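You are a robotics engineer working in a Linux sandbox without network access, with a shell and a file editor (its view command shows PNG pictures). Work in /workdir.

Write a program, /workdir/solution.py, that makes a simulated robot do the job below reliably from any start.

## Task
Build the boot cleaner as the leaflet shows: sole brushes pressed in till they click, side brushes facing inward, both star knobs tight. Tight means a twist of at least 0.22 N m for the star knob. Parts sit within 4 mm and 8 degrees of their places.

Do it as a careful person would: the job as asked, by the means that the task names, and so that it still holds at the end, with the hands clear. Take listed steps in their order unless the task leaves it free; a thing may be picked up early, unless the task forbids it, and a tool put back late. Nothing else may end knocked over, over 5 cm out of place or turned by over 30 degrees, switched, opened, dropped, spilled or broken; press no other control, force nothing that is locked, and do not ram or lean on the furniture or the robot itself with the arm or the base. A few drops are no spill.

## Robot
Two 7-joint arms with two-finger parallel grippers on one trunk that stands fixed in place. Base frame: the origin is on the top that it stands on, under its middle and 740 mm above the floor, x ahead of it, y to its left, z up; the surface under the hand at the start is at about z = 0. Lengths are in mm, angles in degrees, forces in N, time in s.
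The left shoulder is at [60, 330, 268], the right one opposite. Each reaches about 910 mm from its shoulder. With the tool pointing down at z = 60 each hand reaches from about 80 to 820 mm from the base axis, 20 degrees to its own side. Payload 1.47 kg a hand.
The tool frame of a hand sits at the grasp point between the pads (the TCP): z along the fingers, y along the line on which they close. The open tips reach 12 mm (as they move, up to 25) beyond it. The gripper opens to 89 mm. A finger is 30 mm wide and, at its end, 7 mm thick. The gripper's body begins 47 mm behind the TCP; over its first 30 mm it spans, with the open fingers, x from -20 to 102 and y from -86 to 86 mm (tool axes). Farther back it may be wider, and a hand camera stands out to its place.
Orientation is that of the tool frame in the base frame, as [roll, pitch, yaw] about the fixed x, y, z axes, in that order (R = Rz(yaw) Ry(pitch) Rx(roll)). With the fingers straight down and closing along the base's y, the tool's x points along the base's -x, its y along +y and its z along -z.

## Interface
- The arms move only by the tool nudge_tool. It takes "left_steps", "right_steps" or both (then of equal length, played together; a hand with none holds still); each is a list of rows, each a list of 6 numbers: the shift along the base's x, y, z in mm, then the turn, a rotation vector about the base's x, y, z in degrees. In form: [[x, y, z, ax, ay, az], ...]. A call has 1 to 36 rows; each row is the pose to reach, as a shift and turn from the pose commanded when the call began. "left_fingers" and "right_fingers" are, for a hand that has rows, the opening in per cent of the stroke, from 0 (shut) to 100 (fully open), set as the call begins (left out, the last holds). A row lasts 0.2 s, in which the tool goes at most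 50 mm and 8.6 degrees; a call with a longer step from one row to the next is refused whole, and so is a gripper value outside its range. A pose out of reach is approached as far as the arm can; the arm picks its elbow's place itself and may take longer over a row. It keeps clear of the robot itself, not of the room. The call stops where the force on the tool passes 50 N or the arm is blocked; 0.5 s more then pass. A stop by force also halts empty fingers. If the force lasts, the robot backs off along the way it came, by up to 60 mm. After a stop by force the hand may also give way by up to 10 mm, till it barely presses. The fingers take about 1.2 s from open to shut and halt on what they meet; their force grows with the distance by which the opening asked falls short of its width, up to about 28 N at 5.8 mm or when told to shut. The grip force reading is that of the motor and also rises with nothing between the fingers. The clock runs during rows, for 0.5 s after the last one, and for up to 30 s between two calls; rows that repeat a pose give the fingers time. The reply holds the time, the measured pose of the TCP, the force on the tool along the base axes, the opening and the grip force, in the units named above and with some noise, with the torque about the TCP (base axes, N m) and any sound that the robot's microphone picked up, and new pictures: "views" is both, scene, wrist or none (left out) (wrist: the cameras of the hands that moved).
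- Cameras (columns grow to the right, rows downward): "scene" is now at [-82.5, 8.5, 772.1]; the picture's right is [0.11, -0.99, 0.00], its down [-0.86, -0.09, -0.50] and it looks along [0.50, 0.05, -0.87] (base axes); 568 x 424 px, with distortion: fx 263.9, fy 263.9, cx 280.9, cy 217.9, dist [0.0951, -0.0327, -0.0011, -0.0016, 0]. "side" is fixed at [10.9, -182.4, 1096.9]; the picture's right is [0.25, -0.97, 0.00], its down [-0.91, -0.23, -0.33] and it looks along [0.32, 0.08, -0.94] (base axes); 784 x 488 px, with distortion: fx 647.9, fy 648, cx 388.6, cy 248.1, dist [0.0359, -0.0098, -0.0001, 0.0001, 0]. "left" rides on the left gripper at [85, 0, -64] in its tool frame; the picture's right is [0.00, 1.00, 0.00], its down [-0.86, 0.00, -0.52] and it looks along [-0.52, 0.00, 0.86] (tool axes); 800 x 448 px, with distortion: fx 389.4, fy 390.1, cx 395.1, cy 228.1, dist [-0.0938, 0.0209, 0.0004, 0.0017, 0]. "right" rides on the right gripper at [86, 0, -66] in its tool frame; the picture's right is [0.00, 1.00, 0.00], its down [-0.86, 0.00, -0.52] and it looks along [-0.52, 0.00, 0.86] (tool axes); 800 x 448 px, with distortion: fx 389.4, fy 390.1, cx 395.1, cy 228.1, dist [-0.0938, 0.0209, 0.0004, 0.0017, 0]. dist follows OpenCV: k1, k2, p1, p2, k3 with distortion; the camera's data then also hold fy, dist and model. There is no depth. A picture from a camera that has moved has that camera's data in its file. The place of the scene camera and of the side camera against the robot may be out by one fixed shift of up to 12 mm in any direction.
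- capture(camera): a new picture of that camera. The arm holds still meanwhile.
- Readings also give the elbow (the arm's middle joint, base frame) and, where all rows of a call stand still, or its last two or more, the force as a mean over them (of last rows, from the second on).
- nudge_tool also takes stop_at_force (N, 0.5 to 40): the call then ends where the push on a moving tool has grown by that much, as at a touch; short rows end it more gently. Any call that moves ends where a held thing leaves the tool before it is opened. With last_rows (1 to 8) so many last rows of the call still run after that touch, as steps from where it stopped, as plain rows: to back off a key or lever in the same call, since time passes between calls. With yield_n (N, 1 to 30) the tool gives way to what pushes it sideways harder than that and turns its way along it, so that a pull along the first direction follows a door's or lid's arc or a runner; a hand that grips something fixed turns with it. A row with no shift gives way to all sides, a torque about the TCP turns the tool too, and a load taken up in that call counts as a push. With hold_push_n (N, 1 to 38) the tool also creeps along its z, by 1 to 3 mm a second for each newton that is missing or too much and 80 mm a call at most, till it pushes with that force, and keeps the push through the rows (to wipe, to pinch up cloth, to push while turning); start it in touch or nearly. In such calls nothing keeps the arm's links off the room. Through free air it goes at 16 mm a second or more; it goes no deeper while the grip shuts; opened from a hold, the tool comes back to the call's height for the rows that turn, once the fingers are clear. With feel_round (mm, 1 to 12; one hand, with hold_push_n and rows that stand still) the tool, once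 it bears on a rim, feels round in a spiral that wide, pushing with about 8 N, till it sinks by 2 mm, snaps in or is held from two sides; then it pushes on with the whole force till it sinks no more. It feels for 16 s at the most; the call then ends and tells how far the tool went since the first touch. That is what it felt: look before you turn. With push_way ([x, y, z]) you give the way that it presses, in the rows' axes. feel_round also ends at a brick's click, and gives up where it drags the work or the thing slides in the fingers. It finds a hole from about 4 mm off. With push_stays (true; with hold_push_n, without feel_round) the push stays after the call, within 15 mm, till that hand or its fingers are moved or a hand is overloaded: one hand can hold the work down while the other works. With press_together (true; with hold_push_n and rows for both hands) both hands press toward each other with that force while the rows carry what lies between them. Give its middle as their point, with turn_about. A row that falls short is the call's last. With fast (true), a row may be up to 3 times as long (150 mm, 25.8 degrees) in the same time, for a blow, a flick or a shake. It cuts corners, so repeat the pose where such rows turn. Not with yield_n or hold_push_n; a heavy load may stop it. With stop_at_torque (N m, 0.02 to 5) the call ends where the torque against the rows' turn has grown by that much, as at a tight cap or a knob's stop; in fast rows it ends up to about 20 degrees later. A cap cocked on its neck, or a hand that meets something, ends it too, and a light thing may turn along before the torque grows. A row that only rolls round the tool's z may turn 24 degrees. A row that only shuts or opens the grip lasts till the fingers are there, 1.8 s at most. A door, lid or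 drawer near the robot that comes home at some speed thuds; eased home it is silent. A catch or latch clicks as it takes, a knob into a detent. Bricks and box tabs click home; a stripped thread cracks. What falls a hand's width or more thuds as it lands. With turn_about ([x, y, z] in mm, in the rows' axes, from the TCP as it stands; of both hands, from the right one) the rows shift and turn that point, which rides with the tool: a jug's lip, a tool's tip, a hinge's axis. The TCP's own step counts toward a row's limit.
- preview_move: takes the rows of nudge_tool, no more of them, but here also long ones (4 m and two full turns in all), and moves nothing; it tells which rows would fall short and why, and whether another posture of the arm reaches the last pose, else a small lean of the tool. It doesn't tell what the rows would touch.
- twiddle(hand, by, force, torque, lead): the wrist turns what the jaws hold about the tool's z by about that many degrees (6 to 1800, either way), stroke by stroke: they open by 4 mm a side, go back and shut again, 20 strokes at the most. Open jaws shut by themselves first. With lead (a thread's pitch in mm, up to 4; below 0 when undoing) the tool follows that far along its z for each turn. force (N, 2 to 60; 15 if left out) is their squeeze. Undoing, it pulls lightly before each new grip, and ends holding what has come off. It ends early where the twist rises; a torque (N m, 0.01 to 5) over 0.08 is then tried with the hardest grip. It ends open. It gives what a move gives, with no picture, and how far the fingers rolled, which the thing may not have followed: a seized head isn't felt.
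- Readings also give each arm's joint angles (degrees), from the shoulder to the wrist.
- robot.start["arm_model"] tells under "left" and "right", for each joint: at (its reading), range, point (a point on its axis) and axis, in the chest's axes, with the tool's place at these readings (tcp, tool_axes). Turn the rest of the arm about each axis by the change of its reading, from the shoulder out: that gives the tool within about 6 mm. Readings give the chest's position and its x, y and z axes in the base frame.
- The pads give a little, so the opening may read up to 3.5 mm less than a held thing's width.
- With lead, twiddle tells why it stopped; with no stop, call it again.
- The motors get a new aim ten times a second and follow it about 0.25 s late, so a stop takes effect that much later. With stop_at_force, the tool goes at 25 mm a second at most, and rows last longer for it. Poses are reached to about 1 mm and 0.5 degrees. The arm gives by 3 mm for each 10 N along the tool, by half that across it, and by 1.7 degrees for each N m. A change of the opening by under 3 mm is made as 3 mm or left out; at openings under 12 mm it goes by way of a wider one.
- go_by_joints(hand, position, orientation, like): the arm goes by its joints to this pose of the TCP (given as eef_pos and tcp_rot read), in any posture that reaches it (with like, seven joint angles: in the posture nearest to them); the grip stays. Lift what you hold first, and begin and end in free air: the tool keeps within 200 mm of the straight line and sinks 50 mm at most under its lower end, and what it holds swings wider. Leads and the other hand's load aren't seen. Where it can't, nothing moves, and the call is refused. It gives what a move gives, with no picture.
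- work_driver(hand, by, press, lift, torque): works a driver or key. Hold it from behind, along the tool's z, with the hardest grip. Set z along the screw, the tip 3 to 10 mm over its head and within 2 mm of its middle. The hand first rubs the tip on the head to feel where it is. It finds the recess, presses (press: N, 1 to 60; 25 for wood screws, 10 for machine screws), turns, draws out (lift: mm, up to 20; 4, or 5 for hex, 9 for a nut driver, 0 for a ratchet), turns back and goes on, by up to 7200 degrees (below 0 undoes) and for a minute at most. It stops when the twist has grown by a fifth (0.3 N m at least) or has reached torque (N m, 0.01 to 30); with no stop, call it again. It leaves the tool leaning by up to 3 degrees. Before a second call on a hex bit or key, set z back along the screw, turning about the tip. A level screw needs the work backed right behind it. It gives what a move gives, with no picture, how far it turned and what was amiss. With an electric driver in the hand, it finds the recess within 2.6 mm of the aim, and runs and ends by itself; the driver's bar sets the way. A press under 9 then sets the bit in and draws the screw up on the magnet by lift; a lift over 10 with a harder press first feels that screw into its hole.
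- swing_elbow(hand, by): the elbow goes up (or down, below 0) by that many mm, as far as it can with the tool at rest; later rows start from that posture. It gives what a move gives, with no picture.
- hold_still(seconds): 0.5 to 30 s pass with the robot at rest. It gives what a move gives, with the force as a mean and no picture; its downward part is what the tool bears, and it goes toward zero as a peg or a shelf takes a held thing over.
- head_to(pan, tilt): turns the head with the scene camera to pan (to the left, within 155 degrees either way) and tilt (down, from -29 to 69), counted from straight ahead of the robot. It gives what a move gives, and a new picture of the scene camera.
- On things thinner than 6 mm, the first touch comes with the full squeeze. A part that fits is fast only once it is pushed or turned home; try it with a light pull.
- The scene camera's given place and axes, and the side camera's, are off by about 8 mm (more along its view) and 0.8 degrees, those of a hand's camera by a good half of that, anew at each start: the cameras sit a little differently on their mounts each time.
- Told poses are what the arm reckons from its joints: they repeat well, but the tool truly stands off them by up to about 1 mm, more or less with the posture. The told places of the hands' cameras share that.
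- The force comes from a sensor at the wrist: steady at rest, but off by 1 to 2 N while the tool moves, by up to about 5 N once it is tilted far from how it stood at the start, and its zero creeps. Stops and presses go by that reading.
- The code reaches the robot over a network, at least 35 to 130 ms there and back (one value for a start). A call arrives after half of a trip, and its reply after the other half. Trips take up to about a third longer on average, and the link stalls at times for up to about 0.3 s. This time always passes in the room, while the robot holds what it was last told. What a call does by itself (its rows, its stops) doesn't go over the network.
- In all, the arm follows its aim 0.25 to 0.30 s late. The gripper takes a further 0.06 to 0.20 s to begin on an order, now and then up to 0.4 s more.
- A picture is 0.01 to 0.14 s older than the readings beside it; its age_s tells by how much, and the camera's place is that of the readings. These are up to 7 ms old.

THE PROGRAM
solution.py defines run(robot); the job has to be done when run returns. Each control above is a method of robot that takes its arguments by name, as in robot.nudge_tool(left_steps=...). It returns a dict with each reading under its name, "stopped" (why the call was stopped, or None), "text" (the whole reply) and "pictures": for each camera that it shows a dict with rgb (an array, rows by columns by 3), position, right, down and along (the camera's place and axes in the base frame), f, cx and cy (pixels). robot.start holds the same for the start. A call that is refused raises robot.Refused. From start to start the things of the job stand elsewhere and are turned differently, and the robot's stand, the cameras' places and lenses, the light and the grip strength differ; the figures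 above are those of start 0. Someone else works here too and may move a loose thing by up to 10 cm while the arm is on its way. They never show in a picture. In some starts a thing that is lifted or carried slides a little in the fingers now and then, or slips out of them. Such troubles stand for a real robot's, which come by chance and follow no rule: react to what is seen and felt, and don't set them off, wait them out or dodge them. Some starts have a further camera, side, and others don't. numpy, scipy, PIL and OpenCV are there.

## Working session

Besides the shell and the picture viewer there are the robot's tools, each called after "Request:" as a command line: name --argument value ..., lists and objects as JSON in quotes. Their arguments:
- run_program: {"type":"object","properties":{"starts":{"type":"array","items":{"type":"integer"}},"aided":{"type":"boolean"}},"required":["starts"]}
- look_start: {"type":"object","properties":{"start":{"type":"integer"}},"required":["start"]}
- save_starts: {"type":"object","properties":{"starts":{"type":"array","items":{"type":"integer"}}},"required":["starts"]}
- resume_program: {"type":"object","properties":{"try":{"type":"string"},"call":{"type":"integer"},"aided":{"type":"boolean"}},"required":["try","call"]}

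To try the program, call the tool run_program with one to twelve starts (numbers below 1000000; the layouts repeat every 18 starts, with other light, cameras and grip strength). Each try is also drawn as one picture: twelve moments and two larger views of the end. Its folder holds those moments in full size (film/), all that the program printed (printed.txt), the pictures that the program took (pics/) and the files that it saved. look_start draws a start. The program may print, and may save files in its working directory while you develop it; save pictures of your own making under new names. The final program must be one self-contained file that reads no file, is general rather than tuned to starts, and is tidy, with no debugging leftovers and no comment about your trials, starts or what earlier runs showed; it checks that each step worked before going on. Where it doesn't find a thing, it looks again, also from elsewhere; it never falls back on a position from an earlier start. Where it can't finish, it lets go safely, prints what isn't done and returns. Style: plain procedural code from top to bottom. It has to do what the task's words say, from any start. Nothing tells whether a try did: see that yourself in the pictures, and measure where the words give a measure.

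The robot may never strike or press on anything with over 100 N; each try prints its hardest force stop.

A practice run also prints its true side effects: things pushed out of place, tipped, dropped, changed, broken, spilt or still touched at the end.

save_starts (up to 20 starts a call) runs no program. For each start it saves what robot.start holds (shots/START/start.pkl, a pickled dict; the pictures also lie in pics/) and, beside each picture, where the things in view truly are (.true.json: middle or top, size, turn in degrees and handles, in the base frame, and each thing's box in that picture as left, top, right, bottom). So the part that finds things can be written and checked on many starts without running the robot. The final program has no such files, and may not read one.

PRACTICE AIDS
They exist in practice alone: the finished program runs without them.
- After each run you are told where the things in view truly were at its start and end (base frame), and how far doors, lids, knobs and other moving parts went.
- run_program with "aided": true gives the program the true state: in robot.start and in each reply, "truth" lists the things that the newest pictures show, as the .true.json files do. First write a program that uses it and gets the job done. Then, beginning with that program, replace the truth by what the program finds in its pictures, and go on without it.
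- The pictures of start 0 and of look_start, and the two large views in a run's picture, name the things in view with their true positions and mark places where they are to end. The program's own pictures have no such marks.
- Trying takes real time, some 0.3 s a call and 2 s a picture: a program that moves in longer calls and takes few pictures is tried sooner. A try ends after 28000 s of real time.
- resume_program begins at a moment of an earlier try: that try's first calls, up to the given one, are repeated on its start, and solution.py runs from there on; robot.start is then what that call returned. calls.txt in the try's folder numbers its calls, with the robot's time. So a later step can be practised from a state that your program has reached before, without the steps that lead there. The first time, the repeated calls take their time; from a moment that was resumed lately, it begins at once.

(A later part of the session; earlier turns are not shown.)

Request:
run_program --starts '[33,36,38,39,40,41,42,43]' --aided true

```text
start 33: the program ran to its end; ended at 1025 s after 566 calls; force stops 0; side effects: none; picture: runs/024_start33/film.png
truly, at the start (base frame, mm): boot cleaner foot middle [356.0, 71.0, 55.0], turned -85.0 degrees; side brush middle [557.0, 244.0, 43.0], turned -169.0 degrees; rain cover middle [144.0, -197.0, 8.0], turned -151.0 degrees; side brush middle [442.0, -309.0, 43.0], turned -15.0 degrees; rain cover middle [167.0, 30.0, 8.0], turned 50.0 degrees; mud bar middle [511.0, 44.0, 29.0], turned -92.0 degrees; sole brush middle [426.0, 308.0, 19.0], turned -106.0 degrees; sole brush middle [224.0, 434.0, 19.0], turned -43.0 degrees; sole brush middle [324.0, -138.0, 19.0], turned 91.0 degrees; star knob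 middle [211.0, 135.0, 12.0], turned 118.0 degrees; star knob middle [279.0, -341.0, 12.0], turned -100.0 degrees; boot cleaner leaflet middle [637.0, -290.0, 133.0], turned -84.0 degrees; slotted rest middle [511.0, 44.0, 9.0], turned -92.0 degrees
truly, at the end (base frame, mm): boot cleaner foot middle [366.0, 73.0, 55.0], turned -85.0 degrees; side brush middle [557.0, 244.0, 43.0], turned -169.0 degrees; rain cover middle [144.0, -197.0, 8.0], turned -151.0 degrees; side brush middle [442.0, -309.0, 43.0], turned -15.0 degrees; rain cover middle [153.0, 24.0, 8.0], turned 42.0 degrees; mud bar middle [257.0, 17.0, 3.0], turned -85.0 degrees; sole brush middle [367.0, 129.0, 31.0], turned 96.0 degrees; sole brush middle [378.0, 18.0, 31.0], turned -85.0 degrees; sole brush middle [373.0, 73.0, 31.0], turned -84.0 degrees; star knob middle [211.0, 135.0, 12.0], turned 118.0 degrees; star knob middle [279.0, -341.0, 12.0], turned -100.0 degrees
The sole brush was dropped on purpose.
The mud bar was dropped on purpose.
The mud bar has yet to be turned up.
The mud bar was dropped on purpose.
The mud bar couldn't be gripped as it lies.
The mud bar couldn't be gripped as it lies.
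The mud bar couldn't be gripped as it lies.
The mud bar couldn't be gripped as it lies.
The mud bar couldn't be gripped as it lies.
The mud bar couldn't be gripped as it lies.
The mud bar couldn't be gripped as it lies.
The mud bar couldn't be gripped as it lies.
The mud bar couldn't be gripped as it lies.
The mud bar couldn't be gripped as it lies.
The mud bar couldn't be gripped as it lies.
The mud bar couldn't be gripped as it lies.
Stopped, since a mud bar won't go into its place.
Not built in: 1 mud bar, 2 side brush, 2 rain cover, 2 star knob.
pictures 100 real s 1841 cpu 310

start 36: the program ran to its end; ended at 1345 s after 969 calls; force stops 0; side effects: none; picture: runs/024_start36/film.png
truly, at the start (base frame, mm): boot cleaner foot middle [373.0, 59.0, 55.0], turned -94.0 degrees; side brush middle [650.0, 74.0, 43.0], turned 7.0 degrees; rain cover middle [318.0, -249.0, 8.0], turned -86.0 degrees; side brush middle [339.0, -177.0, 43.0], turned -90.0 degrees; rain cover middle [157.0, -6.0, 8.0], turned 61.0 degrees; mud bar middle [546.0, 21.0, 29.0], turned -92.0 degrees; sole brush middle [307.0, 291.0, 19.0], turned -80.0 degrees; sole brush middle [450.0, 451.0, 19.0], turned -13.0 degrees; sole brush middle [250.0, -342.0, 19.0], turned 70.0 degrees; star knob middle [595.0, 213.0, 12.0], turned 60.0 degrees; star knob middle [180.0, -148.0, 12.0], turned -79.0 degrees; slotted rest middle [546.0, 21.0, 9.0], turned -92.0 degrees; boot cleaner leaflet middle [574.0, -327.0, 133.0], turned -90.0 degrees
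truly, at the end (base frame, mm): boot cleaner foot middle [372.0, 59.0, 55.0], turned -94.0 degrees; side brush middle [385.0, 154.0, 77.0], turned -94.0 degrees; rain cover middle [415.0, 83.0, 48.0], turned 86.0 degrees; side brush middle [373.0, -36.0, 55.0], turned 85.0 degrees; rain cover middle [372.0, -48.0, 93.0], turned 85.0 degrees; mud bar middle [292.0, 67.0, 35.0], turned -94.0 degrees; sole brush middle [383.0, 115.0, 31.0], turned -94.0 degrees; sole brush middle [379.0, 59.0, 31.0], turned -94.0 degrees; sole brush middle [375.0, 3.0, 31.0], turned -95.0 degrees; star knob middle [595.0, 213.0, 12.0], turned 60.0 degrees; star knob middle [180.0, -148.0, 12.0], turned -79.0 degrees
The sole brush was dropped on purpose.
The side brush was dropped on purpose.
The side brush slipped in the fingers.
The side brush has yet to be turned up.
The rain cover slipped in the fingers.
The rain cover was dropped on purpose.
Stopped, since a rain cover isn't to be found.
Not built in: 1 rain cover, 2 star knob.
pictures 172 real s 2624 cpu 268

start 38: the program ran to its end; ended at 859 s after 483 calls; force stops 0; side effects: none; picture: runs/024_start38/film.png
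truly, at the start (base frame, mm): boot cleaner foot middle [372.0, -20.0, 55.0], turned -92.0 degrees; side brush middle [516.0, 252.0, 43.0], turned -35.0 degrees; rain cover middle [264.0, -256.0, 8.0], turned 75.0 degrees; side brush middle [485.0, -288.0, 43.0], turned 5.0 degrees; rain cover middle [111.0, 144.0, 8.0], turned 65.0 degrees; mud bar middle [554.0, 5.0, 29.0], turned -104.0 degrees; sole brush middle [139.0, -20.0, 19.0], turned 40.0 degrees; sole brush middle [317.0, 281.0, 19.0], turned -14.0 degrees; sole brush middle [306.0, -461.0, 19.0], turned -138.0 degrees; star knob middle [394.0, 160.0, 12.0], turned -137.0 degrees; star knob middle [172.0, -129.0, 12.0], turned -92.0 degrees; boot cleaner leaflet middle [660.0, -345.0, 133.0], turned -91.0 degrees; slotted rest middle [554.0, 5.0, 9.0], turned -104.0 degrees
truly, at the end (base frame, mm): boot cleaner foot middle [372.0, -20.0, 55.0], turned -92.0 degrees; side brush middle [516.0, 252.0, 43.0], turned -35.0 degrees; rain cover middle [264.0, -256.0, 8.0], turned 75.0 degrees; side brush middle [485.0, -288.0, 43.0], turned 5.0 degrees; rain cover middle [109.0, 141.0, 8.0], turned 68.0 degrees; mud bar middle [554.0, 5.0, 29.0], turned -104.0 degrees; sole brush middle [379.0, -20.0, 31.0], turned 87.0 degrees; sole brush middle [289.0, 8.0, 56.0], turned -93.0 degrees; sole brush middle [377.0, -76.0, 31.0], turned -93.0 degrees; star knob middle [394.0, 160.0, 12.0], turned -137.0 degrees; star knob middle [172.0, -129.0, 12.0], turned -92.0 degrees
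The sole brush was dropped on purpose.
The sole brush was dropped on purpose.
The sole brush couldn't be gripped as it lies.
Stopped, since a sole brush isn't to be found.
Not built in: 1 sole brush, 1 mud bar, 2 side brush, 2 rain cover, 2 star knob.
pictures 110 real s 1661 cpu 348

start 39: the program ran to its end; ended at 2151 s after 1015 calls; force stops 0; side effects: none; picture: runs/024_start39/film.png
truly, at the start (base frame, mm): boot cleaner foot middle [359.0, 166.0, 55.0], turned -91.0 degrees; side brush middle [545.0, 412.0, 43.0], turned -14.0 degrees; rain cover middle [135.0, 28.0, 8.0], turned 6.0 degrees; side brush middle [308.0, -68.0, 43.0], turned -159.0 degrees; rain cover middle [159.0, 147.0, 8.0], turned 89.0 degrees; mud bar middle [527.0, 172.0, 29.0], turned -58.0 degrees; sole brush middle [238.0, 381.0, 19.0], turned 76.0 degrees; sole brush middle [386.0, 563.0, 19.0], turned -23.0 degrees; sole brush middle [358.0, -255.0, 19.0], turned -106.0 degrees; star knob middle [528.0, 287.0, 12.0], turned -85.0 degrees; star knob middle [220.0, -111.0, 12.0], turned 92.0 degrees; boot cleaner leaflet middle [650.0, -152.0, 133.0], turned -94.0 degrees; slotted rest middle [527.0, 172.0, 9.0], turned -58.0 degrees
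truly, at the end (base frame, mm): boot cleaner foot middle [360.0, 166.0, 55.0], turned -91.0 degrees; side brush middle [369.0, 261.0, 55.0], turned -91.0 degrees; rain cover middle [370.0, 274.0, 92.0], turned 89.0 degrees; side brush middle [364.0, 71.0, 55.0], turned 89.0 degrees; rain cover middle [363.0, 58.0, 92.0], turned 89.0 degrees; mud bar middle [278.0, 168.0, 35.0], turned -91.0 degrees; sole brush middle [368.0, 221.0, 31.0], turned -92.0 degrees; sole brush middle [366.0, 165.0, 31.0], turned -91.0 degrees; sole brush middle [365.0, 109.0, 31.0], turned -92.0 degrees; star knob middle [363.0, 57.0, 112.0], turned 167.0 degrees; star knob middle [369.0, 273.0, 112.0], turned -79.0 degrees
The mud bar was dropped on purpose.
The mud bar has yet to be turned up.
The mud bar was dropped on purpose.
The mud bar has yet to be turned up.
The side brush was dropped on purpose.
The side brush slipped in the fingers.
The rain cover was dropped on purpose.
The star knob was dropped on purpose.
The star knob was dropped on purpose.
The star knob has yet to be turned up.
The star knob has yet to be turned up.
The star knob has yet to be turned up.
The boot cleaner is built.
pictures 185 real s 4598 cpu 854

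start 40: the program ran to its end; ended at 1378 s after 753 calls; force stops 0; side effects: none; picture: runs/024_start40/film.png
truly, at the start (base frame, mm): boot cleaner foot middle [370.0, 110.0, 55.0], turned -90.0 degrees; side brush middle [441.0, 377.0, 43.0], turned -136.0 degrees; rain cover middle [146.0, -165.0, 8.0], turned 104.0 degrees; side brush middle [398.0, -198.0, 43.0], turned -2.0 degrees; rain cover middle [148.0, 208.0, 8.0], turned -155.0 degrees; mud bar middle [514.0, 133.0, 29.0], turned -102.0 degrees; sole brush middle [209.0, 392.0, 19.0], turned 76.0 degrees; sole brush middle [258.0, 548.0, 19.0], turned -44.0 degrees; sole brush middle [227.0, -75.0, 19.0], turned -90.0 degrees; star knob middle [235.0, 186.0, 12.0], turned -74.0 degrees; star knob middle [165.0, 54.0, 12.0], turned -79.0 degrees; slotted rest middle [514.0, 133.0, 9.0], turned -102.0 degrees; boot cleaner leaflet middle [596.0, -214.0, 133.0], turned -88.0 degrees
truly, at the end (base frame, mm): boot cleaner foot middle [370.0, 110.0, 55.0], turned -90.0 degrees; side brush middle [375.0, 205.0, 55.0], turned -90.0 degrees; rain cover middle [375.0, 217.0, 93.0], turned -90.0 degrees; side brush middle [377.0, 16.0, 55.0], turned 90.0 degrees; rain cover middle [376.0, 3.0, 93.0], turned -90.0 degrees; mud bar middle [288.0, 109.0, 35.0], turned 90.0 degrees; sole brush middle [376.0, 166.0, 31.0], turned -90.0 degrees; sole brush middle [376.0, 110.0, 31.0], turned -90.0 degrees; sole brush middle [376.0, 54.0, 31.0], turned 91.0 degrees; star knob middle [330.0, -9.0, 112.0], turned 131.0 degrees; star knob middle [377.0, 313.0, 18.0], turned -10.0 degrees
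The sole brush was dropped on purpose.
The sole brush slipped in the fingers.
The rain cover was dropped on purpose.
The rain cover was dropped on purpose.
The rain cover has yet to be turned up.
The rain cover slipped in the fingers.
The star knob was dropped on purpose.
The star knob was dropped on purpose.
Stopped, since a star knob isn't to be found.
Not built in: 2 star knob.
pictures 146 real s 3146 cpu 882

start 41: the program ran to its end; ended at 1633 s after 797 calls; force stops 0; side effects: none; picture: runs/024_start41/film.png
truly, at the start (base frame, mm): boot cleaner foot middle [328.0, 1.0, 55.0], turned -88.0 degrees; side brush middle [550.0, 182.0, 43.0], turned -168.0 degrees; rain cover middle [179.0, -321.0, 8.0], turned -16.0 degrees; side brush middle [383.0, -307.0, 43.0], turned -14.0 degrees; rain cover middle [120.0, 59.0, 8.0], turned 159.0 degrees; mud bar middle [463.0, 16.0, 29.0], turned -91.0 degrees; sole brush middle [104.0, 208.0, 19.0], turned -97.0 degrees; sole brush middle [314.0, 245.0, 19.0], turned -154.0 degrees; sole brush middle [248.0, -189.0, 19.0], turned -77.0 degrees; star knob middle [326.0, 370.0, 12.0], turned 61.0 degrees; star knob middle [167.0, -103.0, 12.0], turned -56.0 degrees; slotted rest middle [463.0, 16.0, 9.0], turned -91.0 degrees; boot cleaner leaflet middle [605.0, -281.0, 133.0], turned -89.0 degrees
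truly, at the end (base frame, mm): boot cleaner foot middle [328.0, 1.0, 55.0], turned -88.0 degrees; side brush middle [332.0, 97.0, 55.0], turned -88.0 degrees; rain cover middle [332.0, 110.0, 93.0], turned 92.0 degrees; side brush middle [337.0, -95.0, 54.0], turned 92.0 degrees; rain cover middle [339.0, -108.0, 92.0], turned 92.0 degrees; mud bar middle [248.0, -2.0, 35.0], turned 92.0 degrees; sole brush middle [333.0, 57.0, 31.0], turned -88.0 degrees; sole brush middle [334.0, 1.0, 31.0], turned 92.0 degrees; sole brush middle [336.0, -55.0, 31.0], turned -89.0 degrees; star knob middle [326.0, 370.0, 12.0], turned 61.0 degrees; star knob middle [338.0, -107.0, 112.0], turned -84.0 degrees
The mud bar was dropped on purpose.
The mud bar was dropped on purpose.
The side brush was dropped on purpose.
The side brush was dropped on purpose.
The rain cover was dropped on purpose.
The rain cover was dropped on purpose.
The star knob isn't fast in its seat.
Stopped, since a star knob isn't to be found.
Not built in: 2 star knob.
pictures 154 real s 3578 cpu 858

start 42: the program ran to its end; ended at 489 s after 265 calls; force stops 0; side effects: none; picture: runs/024_start42/film.png
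truly, at the start (base frame, mm): boot cleaner foot middle [366.0, 100.0, 55.0], turned -90.0 degrees; side brush middle [568.0, 260.0, 43.0], turned -85.0 degrees; rain cover middle [131.0, 46.0, 8.0], turned 28.0 degrees; side brush middle [451.0, -181.0, 43.0], turned -151.0 degrees; rain cover middle [217.0, 178.0, 8.0], turned 3.0 degrees; mud bar middle [498.0, 72.0, 29.0], turned -93.0 degrees; sole brush middle [272.0, 340.0, 19.0], turned 78.0 degrees; sole brush middle [385.0, 496.0, 19.0], turned -132.0 degrees; sole brush middle [261.0, -93.0, 19.0], turned -90.0 degrees; star knob middle [125.0, 236.0, 12.0], turned 6.0 degrees; star knob middle [266.0, -199.0, 12.0], turned 1.0 degrees; slotted rest middle [498.0, 72.0, 9.0], turned -93.0 degrees; boot cleaner leaflet middle [664.0, -217.0, 133.0], turned -89.0 degrees
truly, at the end (base frame, mm): boot cleaner foot middle [367.0, 100.0, 55.0], turned -90.0 degrees; side brush middle [568.0, 260.0, 43.0], turned -85.0 degrees; rain cover middle [131.0, 46.0, 8.0], turned 28.0 degrees; side brush middle [451.0, -181.0, 43.0], turned -151.0 degrees; rain cover middle [217.0, 178.0, 8.0], turned 3.0 degrees; mud bar middle [589.0, 83.0, 28.0], turned -93.0 degrees; sole brush middle [373.0, 100.0, 31.0], turned 90.0 degrees; sole brush middle [546.0, 120.0, 27.0], turned 2.0 degrees; sole brush middle [266.0, 151.0, 55.0], turned 45.0 degrees; star knob middle [125.0, 236.0, 12.0], turned 6.0 degrees; star knob middle [266.0, -199.0, 12.0], turned 1.0 degrees
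The sole brush was dropped on purpose.
Stopped, since a sole brush isn't to be found.
Not built in: 2 sole brush, 1 mud bar, 2 side brush, 2 rain cover, 2 star knob.
pictures 70 real s 1058 cpu 232

start 43: the program ran to its end; ended at 1369 s after 796 calls; force stops 0; side effects: none; picture: runs/024_start43/film.png
truly, at the start (base frame, mm): boot cleaner foot middle [362.0, -122.0, 55.0], turned -90.0 degrees; side brush middle [416.0, 124.0, 43.0], turned -10.0 degrees; rain cover middle [139.0, -494.0, 8.0], turned 166.0 degrees; side brush middle [375.0, -535.0, 43.0], turned 5.0 degrees; rain cover middle [102.0, -60.0, 8.0], turned -12.0 degrees; mud bar middle [507.0, -283.0, 29.0], turned -104.0 degrees; sole brush middle [269.0, 222.0, 19.0], turned 4.0 degrees; sole brush middle [541.0, 25.0, 19.0], turned -179.0 degrees; sole brush middle [310.0, -372.0, 19.0], turned -77.0 degrees; star knob middle [234.0, -238.0, 12.0], turned -91.0 degrees; star knob middle [167.0, -265.0, 12.0], turned -1.0 degrees; slotted rest middle [507.0, -283.0, 9.0], turned -104.0 degrees
truly, at the end (base frame, mm): 
The sole brush was dropped on purpose.
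The sole brush has yet to be turned up.
The sole brush slipped in the fingers.
The sole brush was dropped on purpose.
The sole brush slipped in the fingers.
The sole brush slipped in the fingers.
The sole brush slipped in the fingers.
The mud bar was dropped on purpose.
The mud bar has yet to be turned up.
The mud bar was dropped on purpose.
The mud bar has yet to be turned up.
The rain cover was dropped on purpose.
The rain cover slipped in the fingers.
The rain cover was dropped on purpose.
The rain cover couldn't be gripped as it lies.
The rain cover couldn't be gripped as it lies.
The rain cover couldn't be gripped as it lies.
The rain cover couldn't be gripped as it lies.
Stopped, since no hand can take a rain cover.
Not built in: 1 rain cover, 2 star knob.
pictures 146 real s 2427 cpu 328
```

```bash
cd /workdir; cat > lg.sh <<'EOF'
#!/bin/sh
# lg.sh run from to
awk -v a=${2:-0} -v b=${3:-99999} '$1>=a && $1<=b' runs/$1/log.txt | grep -v " state \|  look \|see_foot True\|grip_holds True\|see_part True\|reach False" | uniq -f1 | cut -c1-${4:-135}
EOF
chmod +x lg.sh; for n in 33 36 38 40 41 42 43; do echo == $n; grep "INJECTED\|identify\|TRUTH\|RAISED\|HANDED" runs/024_start$n/log.txt | tail -${N:-9} | cut -c1-150; done
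```

```text
== 33
 909.4   identify mud bar 4 ('[234 17 2 95 81]', False, False)
 909.4     TRUTH mine [256 20 5] true ([257.0, 17.0, 3.0], -85.0, 90)
 941.7 take RAISED Lost couldn't be gripped as it lies
 953.0   identify mud bar 4 ('[280 20 3 -85 92]', False, False)
 953.0     TRUTH mine [258 18 2] true ([257.0, 17.0, 3.0], -85.0, 90)
 981.3 take RAISED Lost couldn't be gripped as it lies
 995.5   identify mud bar 4 ('[280 19 11 -85 101]', False, False)
 995.5     TRUTH mine [258 17 6] true ([257.0, 17.0, 3.0], -85.0, 90)
1020.9 take RAISED Lost couldn't be gripped as it lies
== 36
1206.6   identify rain cover 10 ('[414 74 45 176 83]', False, False)
1206.6     TRUTH mine [414 82 46] true ([415.0, 83.0, 48.0], 86.0, 103)
1249.3   identify rain cover 4 None
1249.3     TRUTH [([415.0, 83.0, 48.0], 103), ([372.0, -48.0, 93.0], 0)]
1288.7   identify rain cover 10 ('[413 74 48 175 85]', False, False)
1288.7     TRUTH mine [414 82 48] true ([415.0, 83.0, 48.0], 86.0, 103)
1335.3   identify rain cover 4 None
1335.3     TRUTH [([415.0, 83.0, 48.0], 103), ([372.0, -48.0, 93.0], 0)]
1335.3 search RAISED Trouble a rain cover isn't to be found
== 38
 696.4   identify sole brush 10 ('[265 -255 38 165 180]', True, False)
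 696.4     TRUTH mine [265 -255 18] true ([377.0, -76.0, 31.0], -93.0, 0)
 740.8   identify sole brush 4 None
 740.8     TRUTH [([379.0, -20.0, 31.0], 0), ([289.0, 8.0, 56.0], 33), ([377.0, -76.0, 31.0], 0)]
 783.4   identify sole brush 10 ('[118 139 38 158 180]', True, False)
 783.4     TRUTH mine [118 139 18] true ([289.0, 8.0, 56.0], -93.0, 33)
 847.3   identify sole brush 6 None
 847.3     TRUTH [([379.0, -20.0, 31.0], 0), ([289.0, 8.0, 56.0], 33), ([377.0, -76.0, 31.0], 0)]
 847.3 search RAISED Trouble a sole brush isn't to be found
== 40
1223.5   identify star knob 10 ('[330 -9 101 11 2]', False, False)
1223.5     TRUTH mine [329 -9 113] true ([330.0, -9.0, 112.0], 131.0, 0)
1264.8   identify star knob 4 None
1264.8     TRUTH [([330.0, -9.0, 112.0], 0), ([377.0, 313.0, 18.0], 94)]
1304.5   identify star knob 10 ('[329 -9 101 11 1]', False, False)
1304.5     TRUTH mine [329 -9 113] true ([330.0, -9.0, 112.0], 131.0, 0)
1347.7   identify star knob 4 None
1347.7     TRUTH [([330.0, -9.0, 112.0], 0), ([377.0, 313.0, 18.0], 94)]
1347.7 search RAISED Trouble a star knob isn't to be found
== 41
1439.6   identify star knob 10 ('[338 -107 135 33 174]', False, False)
1439.6     TRUTH mine [339 -106 123] true ([338.0, -107.0, 112.0], -84.0, 0)
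1486.4   identify star knob 4 None
1486.4     TRUTH [([326.0, 370.0, 12.0], 0), ([338.0, -107.0, 112.0], 0)]
1552.9   identify star knob 10 ('[333 -112 108 29 28]', False, False)
1552.9     TRUTH mine [339 -105 120] true ([338.0, -107.0, 112.0], -84.0, 0)
1599.6   identify star knob 4 None
1599.6     TRUTH [([326.0, 370.0, 12.0], 0), ([338.0, -107.0, 112.0], 0)]
1599.6 search RAISED Trouble a star knob isn't to be found
== 42
 340.9   identify sole brush 10 ('[142 47 38 116 180]', True, False)
 340.9     TRUTH mine [142 47 18] true ([266.0, 151.0, 55.0], 45.0, 20)
 385.9   identify sole brush 4 None
 385.9     TRUTH [([373.0, 100.0, 31.0], 0), ([546.0, 120.0, 27.0], 29), ([266.0, 151.0, 55.0], 20)]
 431.1   identify sole brush 10 ('[136 46 38 117 180]', True, False)
 431.1     TRUTH mine [136 46 18] true ([266.0, 151.0, 55.0], 45.0, 20)
 478.7   identify sole brush 4 None
 478.7     TRUTH [([373.0, 100.0, 31.0], 0), ([546.0, 120.0, 27.0], 29), ([266.0, 151.0, 55.0], 20)]
 478.7 search RAISED Trouble a sole brush isn't to be found
== 43
1256.5   identify rain cover 4 ('[382 36 15 1 180]', True, False)
1256.5     TRUTH mine [382 36 8] true None
1287.0 take RAISED Lost couldn't be gripped as it lies
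1298.6   identify rain cover 4 ('[382 36 15 1 180]', True, False)
1298.6     TRUTH mine [382 36 8] true None
1332.9 take RAISED Lost couldn't be gripped as it lies
1349.3   identify rain cover 4 ('[382 37 15 1 180]', True, False)
1349.3     TRUTH mine [382 37 8] true None
1349.3 fetch RAISED Trouble no hand can take a rain cover
```

```bash
cd /workdir && ls && wc -l src/*.py && cat mk.sh lg.sh && ls runs | tail -30
```

```text
__pycache__
collect_tail.py
dat.py
dbg_tail.py
dev_tail.py
exp2_tail.py
exp_tail.py
fitfoot.py
inj_tail.py
kin.py
lab.py
lab2.py
lg.sh
lib0.py
m2.py
mk.sh
mklay.py
my
p.py
pics
runs
shots
solution.py
src
src_v1
src_v2
src_v3a
start0
t1.py
t10.py
t11.py
t12.py
t13.py
t14.py
t15.py
t16.py
t17.py
t18.py
t19.py
t2.py
t20.py
t21.py
t22.py
t23.py
t24.py
t25.py
t3.py
t4.py
t5.py
t6.py
t7.py
t8.py
t9.py
test_tail.py
vis0.py
vw.py
  102 src/a_head.py
  136 src/b_arm.py
  166 src/b_shapes.py
   87 src/c_view.py
  177 src/d_find.py
  213 src/e_plan.py
  340 src/f_see.py
  280 src/g_steps.py
 1501 total
#!/bin/sh
cd /workdir; cat src/*.py > solution.py; [ "$1" = final ] || cat dev_tail.py >> solution.py; python3 -m py_compile solution.py && wc -l solution.py
#!/bin/sh
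# lg.sh run from to
awk -v a=${2:-0} -v b=${3:-99999} '$1>=a && $1<=b' runs/$1/log.txt | grep -v " state \|  look \|see_foot True\|grip_holds True\|see_part True\|reach False" | uniq -f1 | cut -c1-${4:-135}
016_start29
017_start22
018_start30
018_start31
018_start32
018_start33
018_start34
018_start35
018_start36
018_start37
019_start33
020_start34
021_start34
022_start30
022_start31
022_start32
022_start33
022_start35
022_start36
022_start37
022_start38
023_start33
024_start33
024_start36
024_start38
024_start39
024_start40
024_start41
024_start42
024_start43
```

```bash
cd /workdir && cat src/a_head.py src/b_arm.py src/b_shapes.py
```

```text
"""Builds the boot cleaner in the leaflet's order, with both hands and their cameras.

Poses are 4 x 4 matrices; lengths are in mm and angles in degrees. A part's own frame lies in the
middle of its underside, with x along its length and z up. The foot's frame lies on the table
between its two rods, with x pointing away from the slots of the mud bar.
"""
import itertools
from contextlib import suppress
from operator import itemgetter
from types import SimpleNamespace

import cv2
import numpy as np
from scipy.optimize import linprog
from scipy.spatial.transform import Rotation

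HANDS = {"left": 1, "right": -1}  # the side of the trunk that each arm stands on
FULL_OPENING = 88.8
FLIP = np.diag([1.0, -1.0, -1.0, 1.0])  # from an upright frame to a tool that points down
first, second = itemgetter(0), itemgetter(1)


class Trouble(Exception):
    """A step didn't work."""


class Lost(Trouble):
    """A part isn't where it should be, and has to be looked for. Holds the part and what happened."""


# ---------------------------------------------------------------- poses

def pose(x=0.0, y=0.0, z=0.0, yaw=0.0, pitch=0.0, roll=0.0):
    out = np.eye(4)
    out[:3, :3] = Rotation.from_euler("xyz", [roll, pitch, yaw], degrees=True).as_matrix()
    out[:3, 3] = x, y, z
    return out


def shift_and_turn(six):
    """The pose that a shift and a rotation vector stand for."""
    out = np.eye(4)
    out[:3, :3] = cv2.Rodrigues(np.radians(np.asarray(six[3:], float)))[0]
    out[:3, 3] = six[:3]
    return out


def difference(start, end):
    """The shift and the rotation vector, in the base's axes, that lead from one pose to another."""
    turn = Rotation.from_matrix(end[:3, :3] @ start[:3, :3].T).as_rotvec(degrees=True)
    return np.concatenate([end[:3, 3] - start[:3, 3], turn])


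def apart(one, other):
    """The distance and the angle between two poses."""
    return np.linalg.norm(difference(one, other).reshape(2, 3), axis=1)


def inv(frame):
    return np.linalg.inv(frame)


def carry(frame, points):
    return np.asarray(points, float) @ frame[:3, :3].T + frame[:3, 3]


def yaw_of(frame):
    return np.degrees(np.arctan2(frame[1, 0], frame[0, 0]))


def tilt_of(frame):
    return np.degrees(np.arccos(np.clip(frame[2, 2], -1, 1)))


def level(frame):
    return pose(*frame[:3, 3], yaw_of(frame))


def wrap(angle):
    return (angle + 180.0) % 360.0 - 180.0


def raised(frame, by):
    return pose(z=by) @ frame


def at_height(frame, z):
    return raised(frame, z - frame[2, 3])


def tip_length(opening):
    """How far the finger tips reach beyond the TCP; the fingers swing on links of 55 mm."""
    return np.sqrt(55.0 ** 2 - (opening / 2 - 8.9) ** 2) - 30.0


def tips_gain(width, narrower):
    return tip_length(narrower) - tip_length(width)


def other_hand(hand):
    return next(name for name in HANDS if name != hand)


# ---------------------------------------------------------------- the arms

def tool_pose(w, hand):
    roll, pitch, yaw = w.reply[hand + "_tcp_rot"]
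    return pose(*w.reply[hand + "_eef_pos"], yaw, pitch, roll)


def joints(w, hand):
    return np.array(w.reply[hand + "_joint angles"], float)


def opening(w, hand):
    return w.reply[hand + "_opening"]


def shoulder(w, hand):
    return np.array(w.robot.start["arm_model"][hand]["point"][0][:2])


def bearing_of(w, hand, frame):
    """The direction and the distance from a shoulder to a frame, seen from above."""
    out = frame[:2, 3] - shoulder(w, hand)
    return np.degrees(np.arctan2(out[1], out[0])), np.linalg.norm(out)


def forward(w, hand, angles):
    """The tool's pose at these joint angles, and its shift and turn for a degree of each joint."""
    arm = w.robot.start["arm_model"][hand]
    frame, points, axes = np.eye(4), [], []
    frame[:3, 3] = w.robot.start["chest position"]
    for point, axis, turn in zip(arm["point"], arm["axis"], np.subtract(angles, arm["at"])):
        points.append(carry(frame, point))
        axes.append(frame[:3, :3] @ axis)
        step = shift_and_turn([0, 0, 0, *np.multiply(axis, turn)])
        step[:3, 3] = point - step[:3, :3] @ point
        frame = frame @ step
    tool = np.eye(4)
    tool[:3, :3], tool[:3, 3] = np.transpose(arm["tool_axes"]), arm["tcp"]
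    tool = frame @ tool
    return tool, np.hstack([np.radians(np.cross(axes, tool[:3, 3] - points)), axes]).T


def posture(w, hand, goal, swivel=0.0):
    """Joint angles with the elbow up that bring the tool to the goal, or None.

    The swivel is the forearm's roll. Rolled over, the wrist stands beyond the hand, which lets
    the hand come close to its own shoulder.
    """
    arm = w.robot.start["arm_model"][hand]
    bearing, reach = bearing_of(w, hand, goal)
    sense, reach = np.sign(arm["axis"][0][2]), reach + (140 if swivel else 0)
    angles = np.array([sense * bearing, reach / 5 - 90, 0, 190 - reach / 6, swivel, -50 if swivel else 60,
                       wrap(sense * (bearing - yaw_of(goal)) - swivel)])
    weights = np.array([1, 1, 1, 3, 3, 3, 0.004, 0.1 if swivel else 0.002])
    for _ in range(25):
        tool, slopes = forward(w, hand, angles)
        miss = weights * np.append(difference(tool, goal), [-angles[2], swivel - angles[4]])
        step = np.linalg.lstsq(weights[:, None] * np.vstack([slopes, np.eye(7)[[2, 4]]]), miss, rcond=None)[0]
        angles += step / max(1, abs(step).max() / 20)
        if abs(step).max() < 0.05:
            break
    angles[6] = wrap(angles[6])
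    low, high = np.transpose(arm["range"])
    return angles if np.linalg.norm(miss[:6]) < 1 and np.all((angles > low + 4) & (angles < high - 4)) else None


def take_reply(w, hand, reply, aim=None):
    """Keeps a reply, and the pose that the hand is now commanded to. Tells whether it got to the aim."""
    w.reply = reply
    measured = tool_pose(w, hand)
    reached = aim is not None and not reply["stopped"] and np.all(apart(aim, measured) < [5, 2])
    w.aim[hand] = aim if reached else measured
    w.clicked |= "snap" in reply["text"] or "click" in reply["text"]
    if w.held and hand == w.hand:
        w.held.frame = measured @ w.held.grip
        if "left the tool" in (reply["stopped"] or "") or opening(w, hand) < w.held.width - 3:
            raise Lost(w.held, "slipped in the fingers")
    return reached


def poses_along(start, goals, step):
    """Poses on straight ways from goal to goal, at most `step` mm and 8 degrees apart."""
    poses = []
    for goal in goals:
        count = max(1, int(np.ceil(max(apart(start, goal) / [step, 8]))))
        for way in np.linspace(0, difference(start, goal), count + 1)[1:]:
            poses.append(shift_and_turn([0, 0, 0, *way[3:]]) @ start)
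            poses[-1][:3, 3] = start[:3, 3] + way[:3]
        start = goal
    return poses


def rows_of(start, poses):
    """The rows that lead through the poses; their turns go on smoothly past half a turn."""
    rows = [np.zeros(6)]
    for row in (difference(start, frame) for frame in poses):
        if np.linalg.norm(row[3:] - rows[-1][3:]) > 180:
            row[3:] *= 1 - 360 / np.linalg.norm(row[3:])
        rows.append(row)
    return [row.tolist() for row in rows[1:]]


def move(w, hand, *goals, step=40.0, width=None, **options):
    """Goes straight from goal to goal, by at most `step` mm a row. Tells whether it got there."""
    if width is not None:
        options[hand + "_fingers"] = float(np.clip(100 * width / FULL_OPENING, 0, 100))
    poses = poses_along(w.aim[hand], goals, step)
    for start in range(0, len(poses), 36):
        batch = poses[start:start + 36]
        reply = w.robot.nudge_tool(**{hand + "_steps": rows_of(w.aim[hand], batch)}, **options)
        if not take_reply(w, hand, reply, batch[-1]):
            return False
    return True


def in_reach(w, hand, *goals):
    """Whether the arm can go straight from goal to goal without meeting the robot or a joint's end."""
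    rows = rows_of(w.aim[hand], poses_along(w.aim[hand], goals, 30))
    rows = rows[::-(len(rows) // 36 + 1)][::-1]
    return "fall short" not in w.robot.preview_move(**{hand + "_steps": rows})["text"]


def swing(w, hand, goal, angles):
    """Goes by the joints to the goal in the posture given, in stages if the wrist rolls over."""
    stages = np.linspace(joints(w, hand), angles, 4 if abs(joints(w, hand)[4] - angles[4]) > 90 else 2)
    for aim, like in zip([forward(w, hand, stage)[0] for stage in stages[1:-1]] + [goal], stages[1:]):
        turn = Rotation.from_matrix(aim[:3, :3]).as_euler("xyz", degrees=True)
        try:
            reply = w.robot.go_by_joints(hand=hand, position=aim[:3, 3].tolist(), orientation=turn.tolist(),
                                         like=like.tolist())
        except w.robot.Refused:
            return False
        take_reply(w, hand, reply, aim)
    return True

# ---------------------------------------------------------------- shapes

def box(x0, x1, y0, y1, z0, z1, crisp=True):
    """A block. One that isn't crisp, like a bed of bristles, hides things but has no edges to fit."""
    return SimpleNamespace(low=np.array([x0, min(y0, y1), z0], float), round=False, crisp=crisp,
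                           high=np.array([x1, max(y0, y1), z1], float))


def peg(x, y, radius, z0, z1, crisp=True, lobes=0.0):
    """An upright cylinder, with six lobes if they are given a height. A flat one is the rim of a hole."""
    solid = box(x - radius, x + radius, y - radius, y + radius, z0, z1, crisp)
    solid.round, solid.lobes = True, lobes
    return solid


ROD, ROD_TOP, PLATE_TOP, KNOB_DOWN = 108.0, 109.0, 12.0, 100.0
PLATE = box(-97.5, 84.6, -134.6, 134.6, 0, 9.8)  # its top edges are rounded, so they show lower
FOOT = [PLATE, box(71.2, 76.7, -74.5, 74.5, 12.3, 18.7), box(-76.7, -71.2, -74.5, 74.5, 12.3, 18.7)]
for s in (-1, 1):
    FOOT += [box(-59.5, 59.5, y0 * s, y1 * s, 12.3, 18.7) for y0, y1 in ((22.2, 33.7), (78.2, 91.6), (124.3, 130.6))]
    FOOT += [box(-97, -91.5, 78.3 * s, 97.6 * s, 12.3, 39.8), box(-83.4, -77.8, 78.3 * s, 97.6 * s, 12.3, 39.8),
             box(-91.5, -83.4, 91.2 * s, 97.6 * s, 12.3, 39.8), peg(0, ROD * s, 3.8, 12.3, ROD_TOP)]
SHAPES = {
    "foot": FOOT,
    "sole brush": [box(-70, 70, -20.7, 20.7, 1.5, 17), box(-66, 66, -18.5, 18.5, 17, 38, False)],
    "mud bar": [box(-90, 90, -3, 3, 0, 45)],
    "side brush": [box(-70, 70, -15, 15, 0, 85), peg(0, 0, 5, 85, 85), box(-66, 66, 15, 41, 33, 70, False)],
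    "rain cover": [box(-70, 70, -19, 19, 13, 15), peg(0, 0, 4.7, 15, 15), box(-70, 70, 16, 19, 0, 13),
                   box(-70, 70, -19, -16, 0, 13)],
    "star knob": [peg(0, 0, 16.2, 12.5, 23.5, lobes=1.6), peg(0, 0, 9, 0, 12.5)],
    "rest": [box(-60, 60, -20, 20, 0, 18, False)],
    "leaflet": [box(-97 + z * 0.36, 97, -210, 210, z, z + 33, False) for z in range(0, 240, 33)],
    "head's post": [peg(0, 0, 56, 0, 70, False), peg(0, 0, 44, 70, 420, False)],
    "arm's base": [peg(0, 0, 66, 0, 12, False), peg(0, 0, 50, 0, 160, False), peg(0, 0, 68, 160, 330, False)],
}
HAND = [box(-20, 20, -52, 52, -80, -47), box(-57, 40, -52, 52, -150, -78), box(20, 112, -46, 46, -110, -58),
        peg(0, 0, 48, -300, -150)]


def thing(kind, frame, exact=True, place=None):
    """A thing on the table. Its frame is exact where it lies flat on the table or has a place on the foot.

    One that is held also has its grip, which is its frame in the tool's.
    """
    return SimpleNamespace(kind=kind, frame=frame, solids=SHAPES[kind], exact=exact, place=place,
                           grip=None, width=None, side=0, marks=None)


def finger_solids(width):
    """The two fingers at this opening, in the tool's frame."""
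    tip = tip_length(width)
    steps = ((8, tip - 12, tip), (16, tip - 50, tip - 11), (25, tip - 62, tip - 50), (48, -60, tip - 62))
    return [box(-15, 15, s * width / 2, s * (width / 2 + thick), z0, z1, False)
            for s in (-1, 1) for thick, z0, z1 in steps]


def corners(solid):
    if not solid.round:
        return np.array(list(itertools.product(*zip(solid.low, solid.high))))
    ring = [(np.cos(angle), np.sin(angle), z) for angle in np.radians(range(0, 360, 30)) for z in (-1, 1)]
    return (solid.low + solid.high) / 2 + (solid.high - solid.low) / 2 * ring


def filling(solids, spacing=14):
    """Points that fill the solids."""
    points = []
    for solid in solids:
        grid = np.array(list(itertools.product(*(np.linspace(low, high, int((high - low) / spacing) + 2)
                                                 for low, high in zip(solid.low, solid.high)))))
        points.append(grid[distances(grid, solid) < 2])
    return np.vstack(points)


def distances(points, solid):
    """How far each point lies outside a solid."""
    half = (solid.high - solid.low) / 2
    off = abs(points - solid.low - half)
    if solid.round:
        off[:, 0], off[:, 1] = np.hypot(off[:, 0], off[:, 1]), 0
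    return np.linalg.norm(np.maximum(off - half, 0), axis=1) + np.minimum((off - half).max(axis=1), 0)


def room(points, things):
    """The least distance from the points to the things, counted up to 40 mm."""
    least = 40.0
    for other in things:
        local = carry(inv(other.frame), points)
        local = local[np.all(abs(local[:, :2]) < (260 if other.kind in ("foot", "leaflet") else 135), axis=1)]
        least = min([least] + [distances(local, solid).min() for solid in other.solids if len(local)])
    return least


def come_to_rest(kind, frame, things):
    """The frame in which a part rests on the table and on the things that reach no higher than its middle."""
    points = carry(frame, filling(SHAPES[kind], 6))
    middle, floors = points.mean(axis=0), np.zeros(len(points))
    for other in things:
        local = carry(inv(other.frame), points)
        for solid in other.solids:
            local[:, 2] = solid.high[2]
            tops = carry(other.frame, local)[:, 2]
            floors = np.maximum(floors, tops * (distances(local, solid) < 0.1) * (tops < middle[2] + 12))
    levers = np.column_stack([np.ones(len(points)), points[:, :2] - middle[:2]])
    rise, along, across = linprog([1, 0, 0], -levers, points[:, 2] - floors,
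                                  bounds=[(None, None), (-0.4, 0.4), (-0.4, 0.4)]).x
    return shift_and_turn([*middle + [0, 0, rise], *np.degrees([across, -along, 0])]) @ pose(*-middle) @ frame


def skyline(things):
    """A map, in cells of 5 mm, of how high the things stand within 20 mm of each place."""
    points = np.vstack([carry(other.frame, filling(other.solids)) for other in things])
    tops = np.zeros((500, 500), np.float32)
    np.maximum.at(tops, cells(points), points[:, 2])
    return cv2.dilate(tops, cv2.getStructuringElement(cv2.MORPH_ELLIPSE, (9, 9)))


def cells(points):
    return tuple(np.clip(np.round(points[:, :2].T / 5).astype(int) + 250, 0, 499))


def clear_of(tops, tool, points):
    """The tool's pose at the height where its points pass 15 mm over the skyline."""
    placed = carry(tool, points)
    return raised(tool, (tops[cells(placed)] - placed[:, 2]).max() + 15)


def hidden(points, eye, solids):
    """Which points have a solid between them and the eye."""
    rays, out = eye - points + 1e-9, np.zeros(len(points), bool)
    for solid in solids:
        margin = 0.05 + solid.round * 0.15 * (solid.high - solid.low) * [1, 1, 0]
        if solid.high[2] > solid.low[2]:
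            one, other = (solid.low + margin - points) / rays, (solid.high - margin - points) / rays
            enter, leave = np.minimum(one, other).max(1), np.maximum(one, other).min(1)
            out |= (leave > np.maximum(enter, 0)) & (enter < 1)
    return out


def edges_of(solid, eye):
    """The edges of a solid as pairs of ends; for a round one, those that make its outline from the eye."""
    if not solid.round:
        ends = corners(solid)
        return [(ends[i], ends[i | bit]) for i in range(8) for bit in (1, 2, 4) if not i & bit]
    middle, radius = (solid.low + solid.high)[:2] / 2, (solid.high[0] - solid.low[0]) / 2
    half = 30 if solid.lobes else 12
    angles = np.arctan2(*(eye[:2] - middle)[::-1]) + np.linspace(-0.5, 1.5, 2 * half + 1) * np.pi
    rim = middle + ((radius + solid.lobes * np.cos(6 * angles)) * [np.cos(angles), np.sin(angles)]).T
    ends = sorted((solid.high[2], solid.low[2]), key=lambda z: abs(z - eye[2]))
    near, far = (np.insert(rim, 2, z, axis=1) for z in ends)
    edges = list(zip(near[:-1], near[1:]))
    if solid.high[2] > solid.low[2]:
        edges += list(zip(far[:half], far[1:])) + [(far[0], near[0]), (far[half], near[half])]
    return edges


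def edge_points(solids, eye):
    """Points along the crisp edges, about six pixels apart, and the edges' directions there."""
    points, ways = [], []
    for start, end in (edge for solid in solids if solid.crisp for edge in edges_of(solid, eye)):
        sight = start + end - 2 * eye
        count = int(np.linalg.norm(np.cross(end - start, sight)) / (sight @ sight) * 130) + 1
        points.append(start + np.outer((np.arange(count) + 1) / (count + 1), end - start))
        ways.append(np.tile((end - start) / np.linalg.norm(end - start), (count, 1)))
    return np.vstack(points), np.vstack(ways)
```

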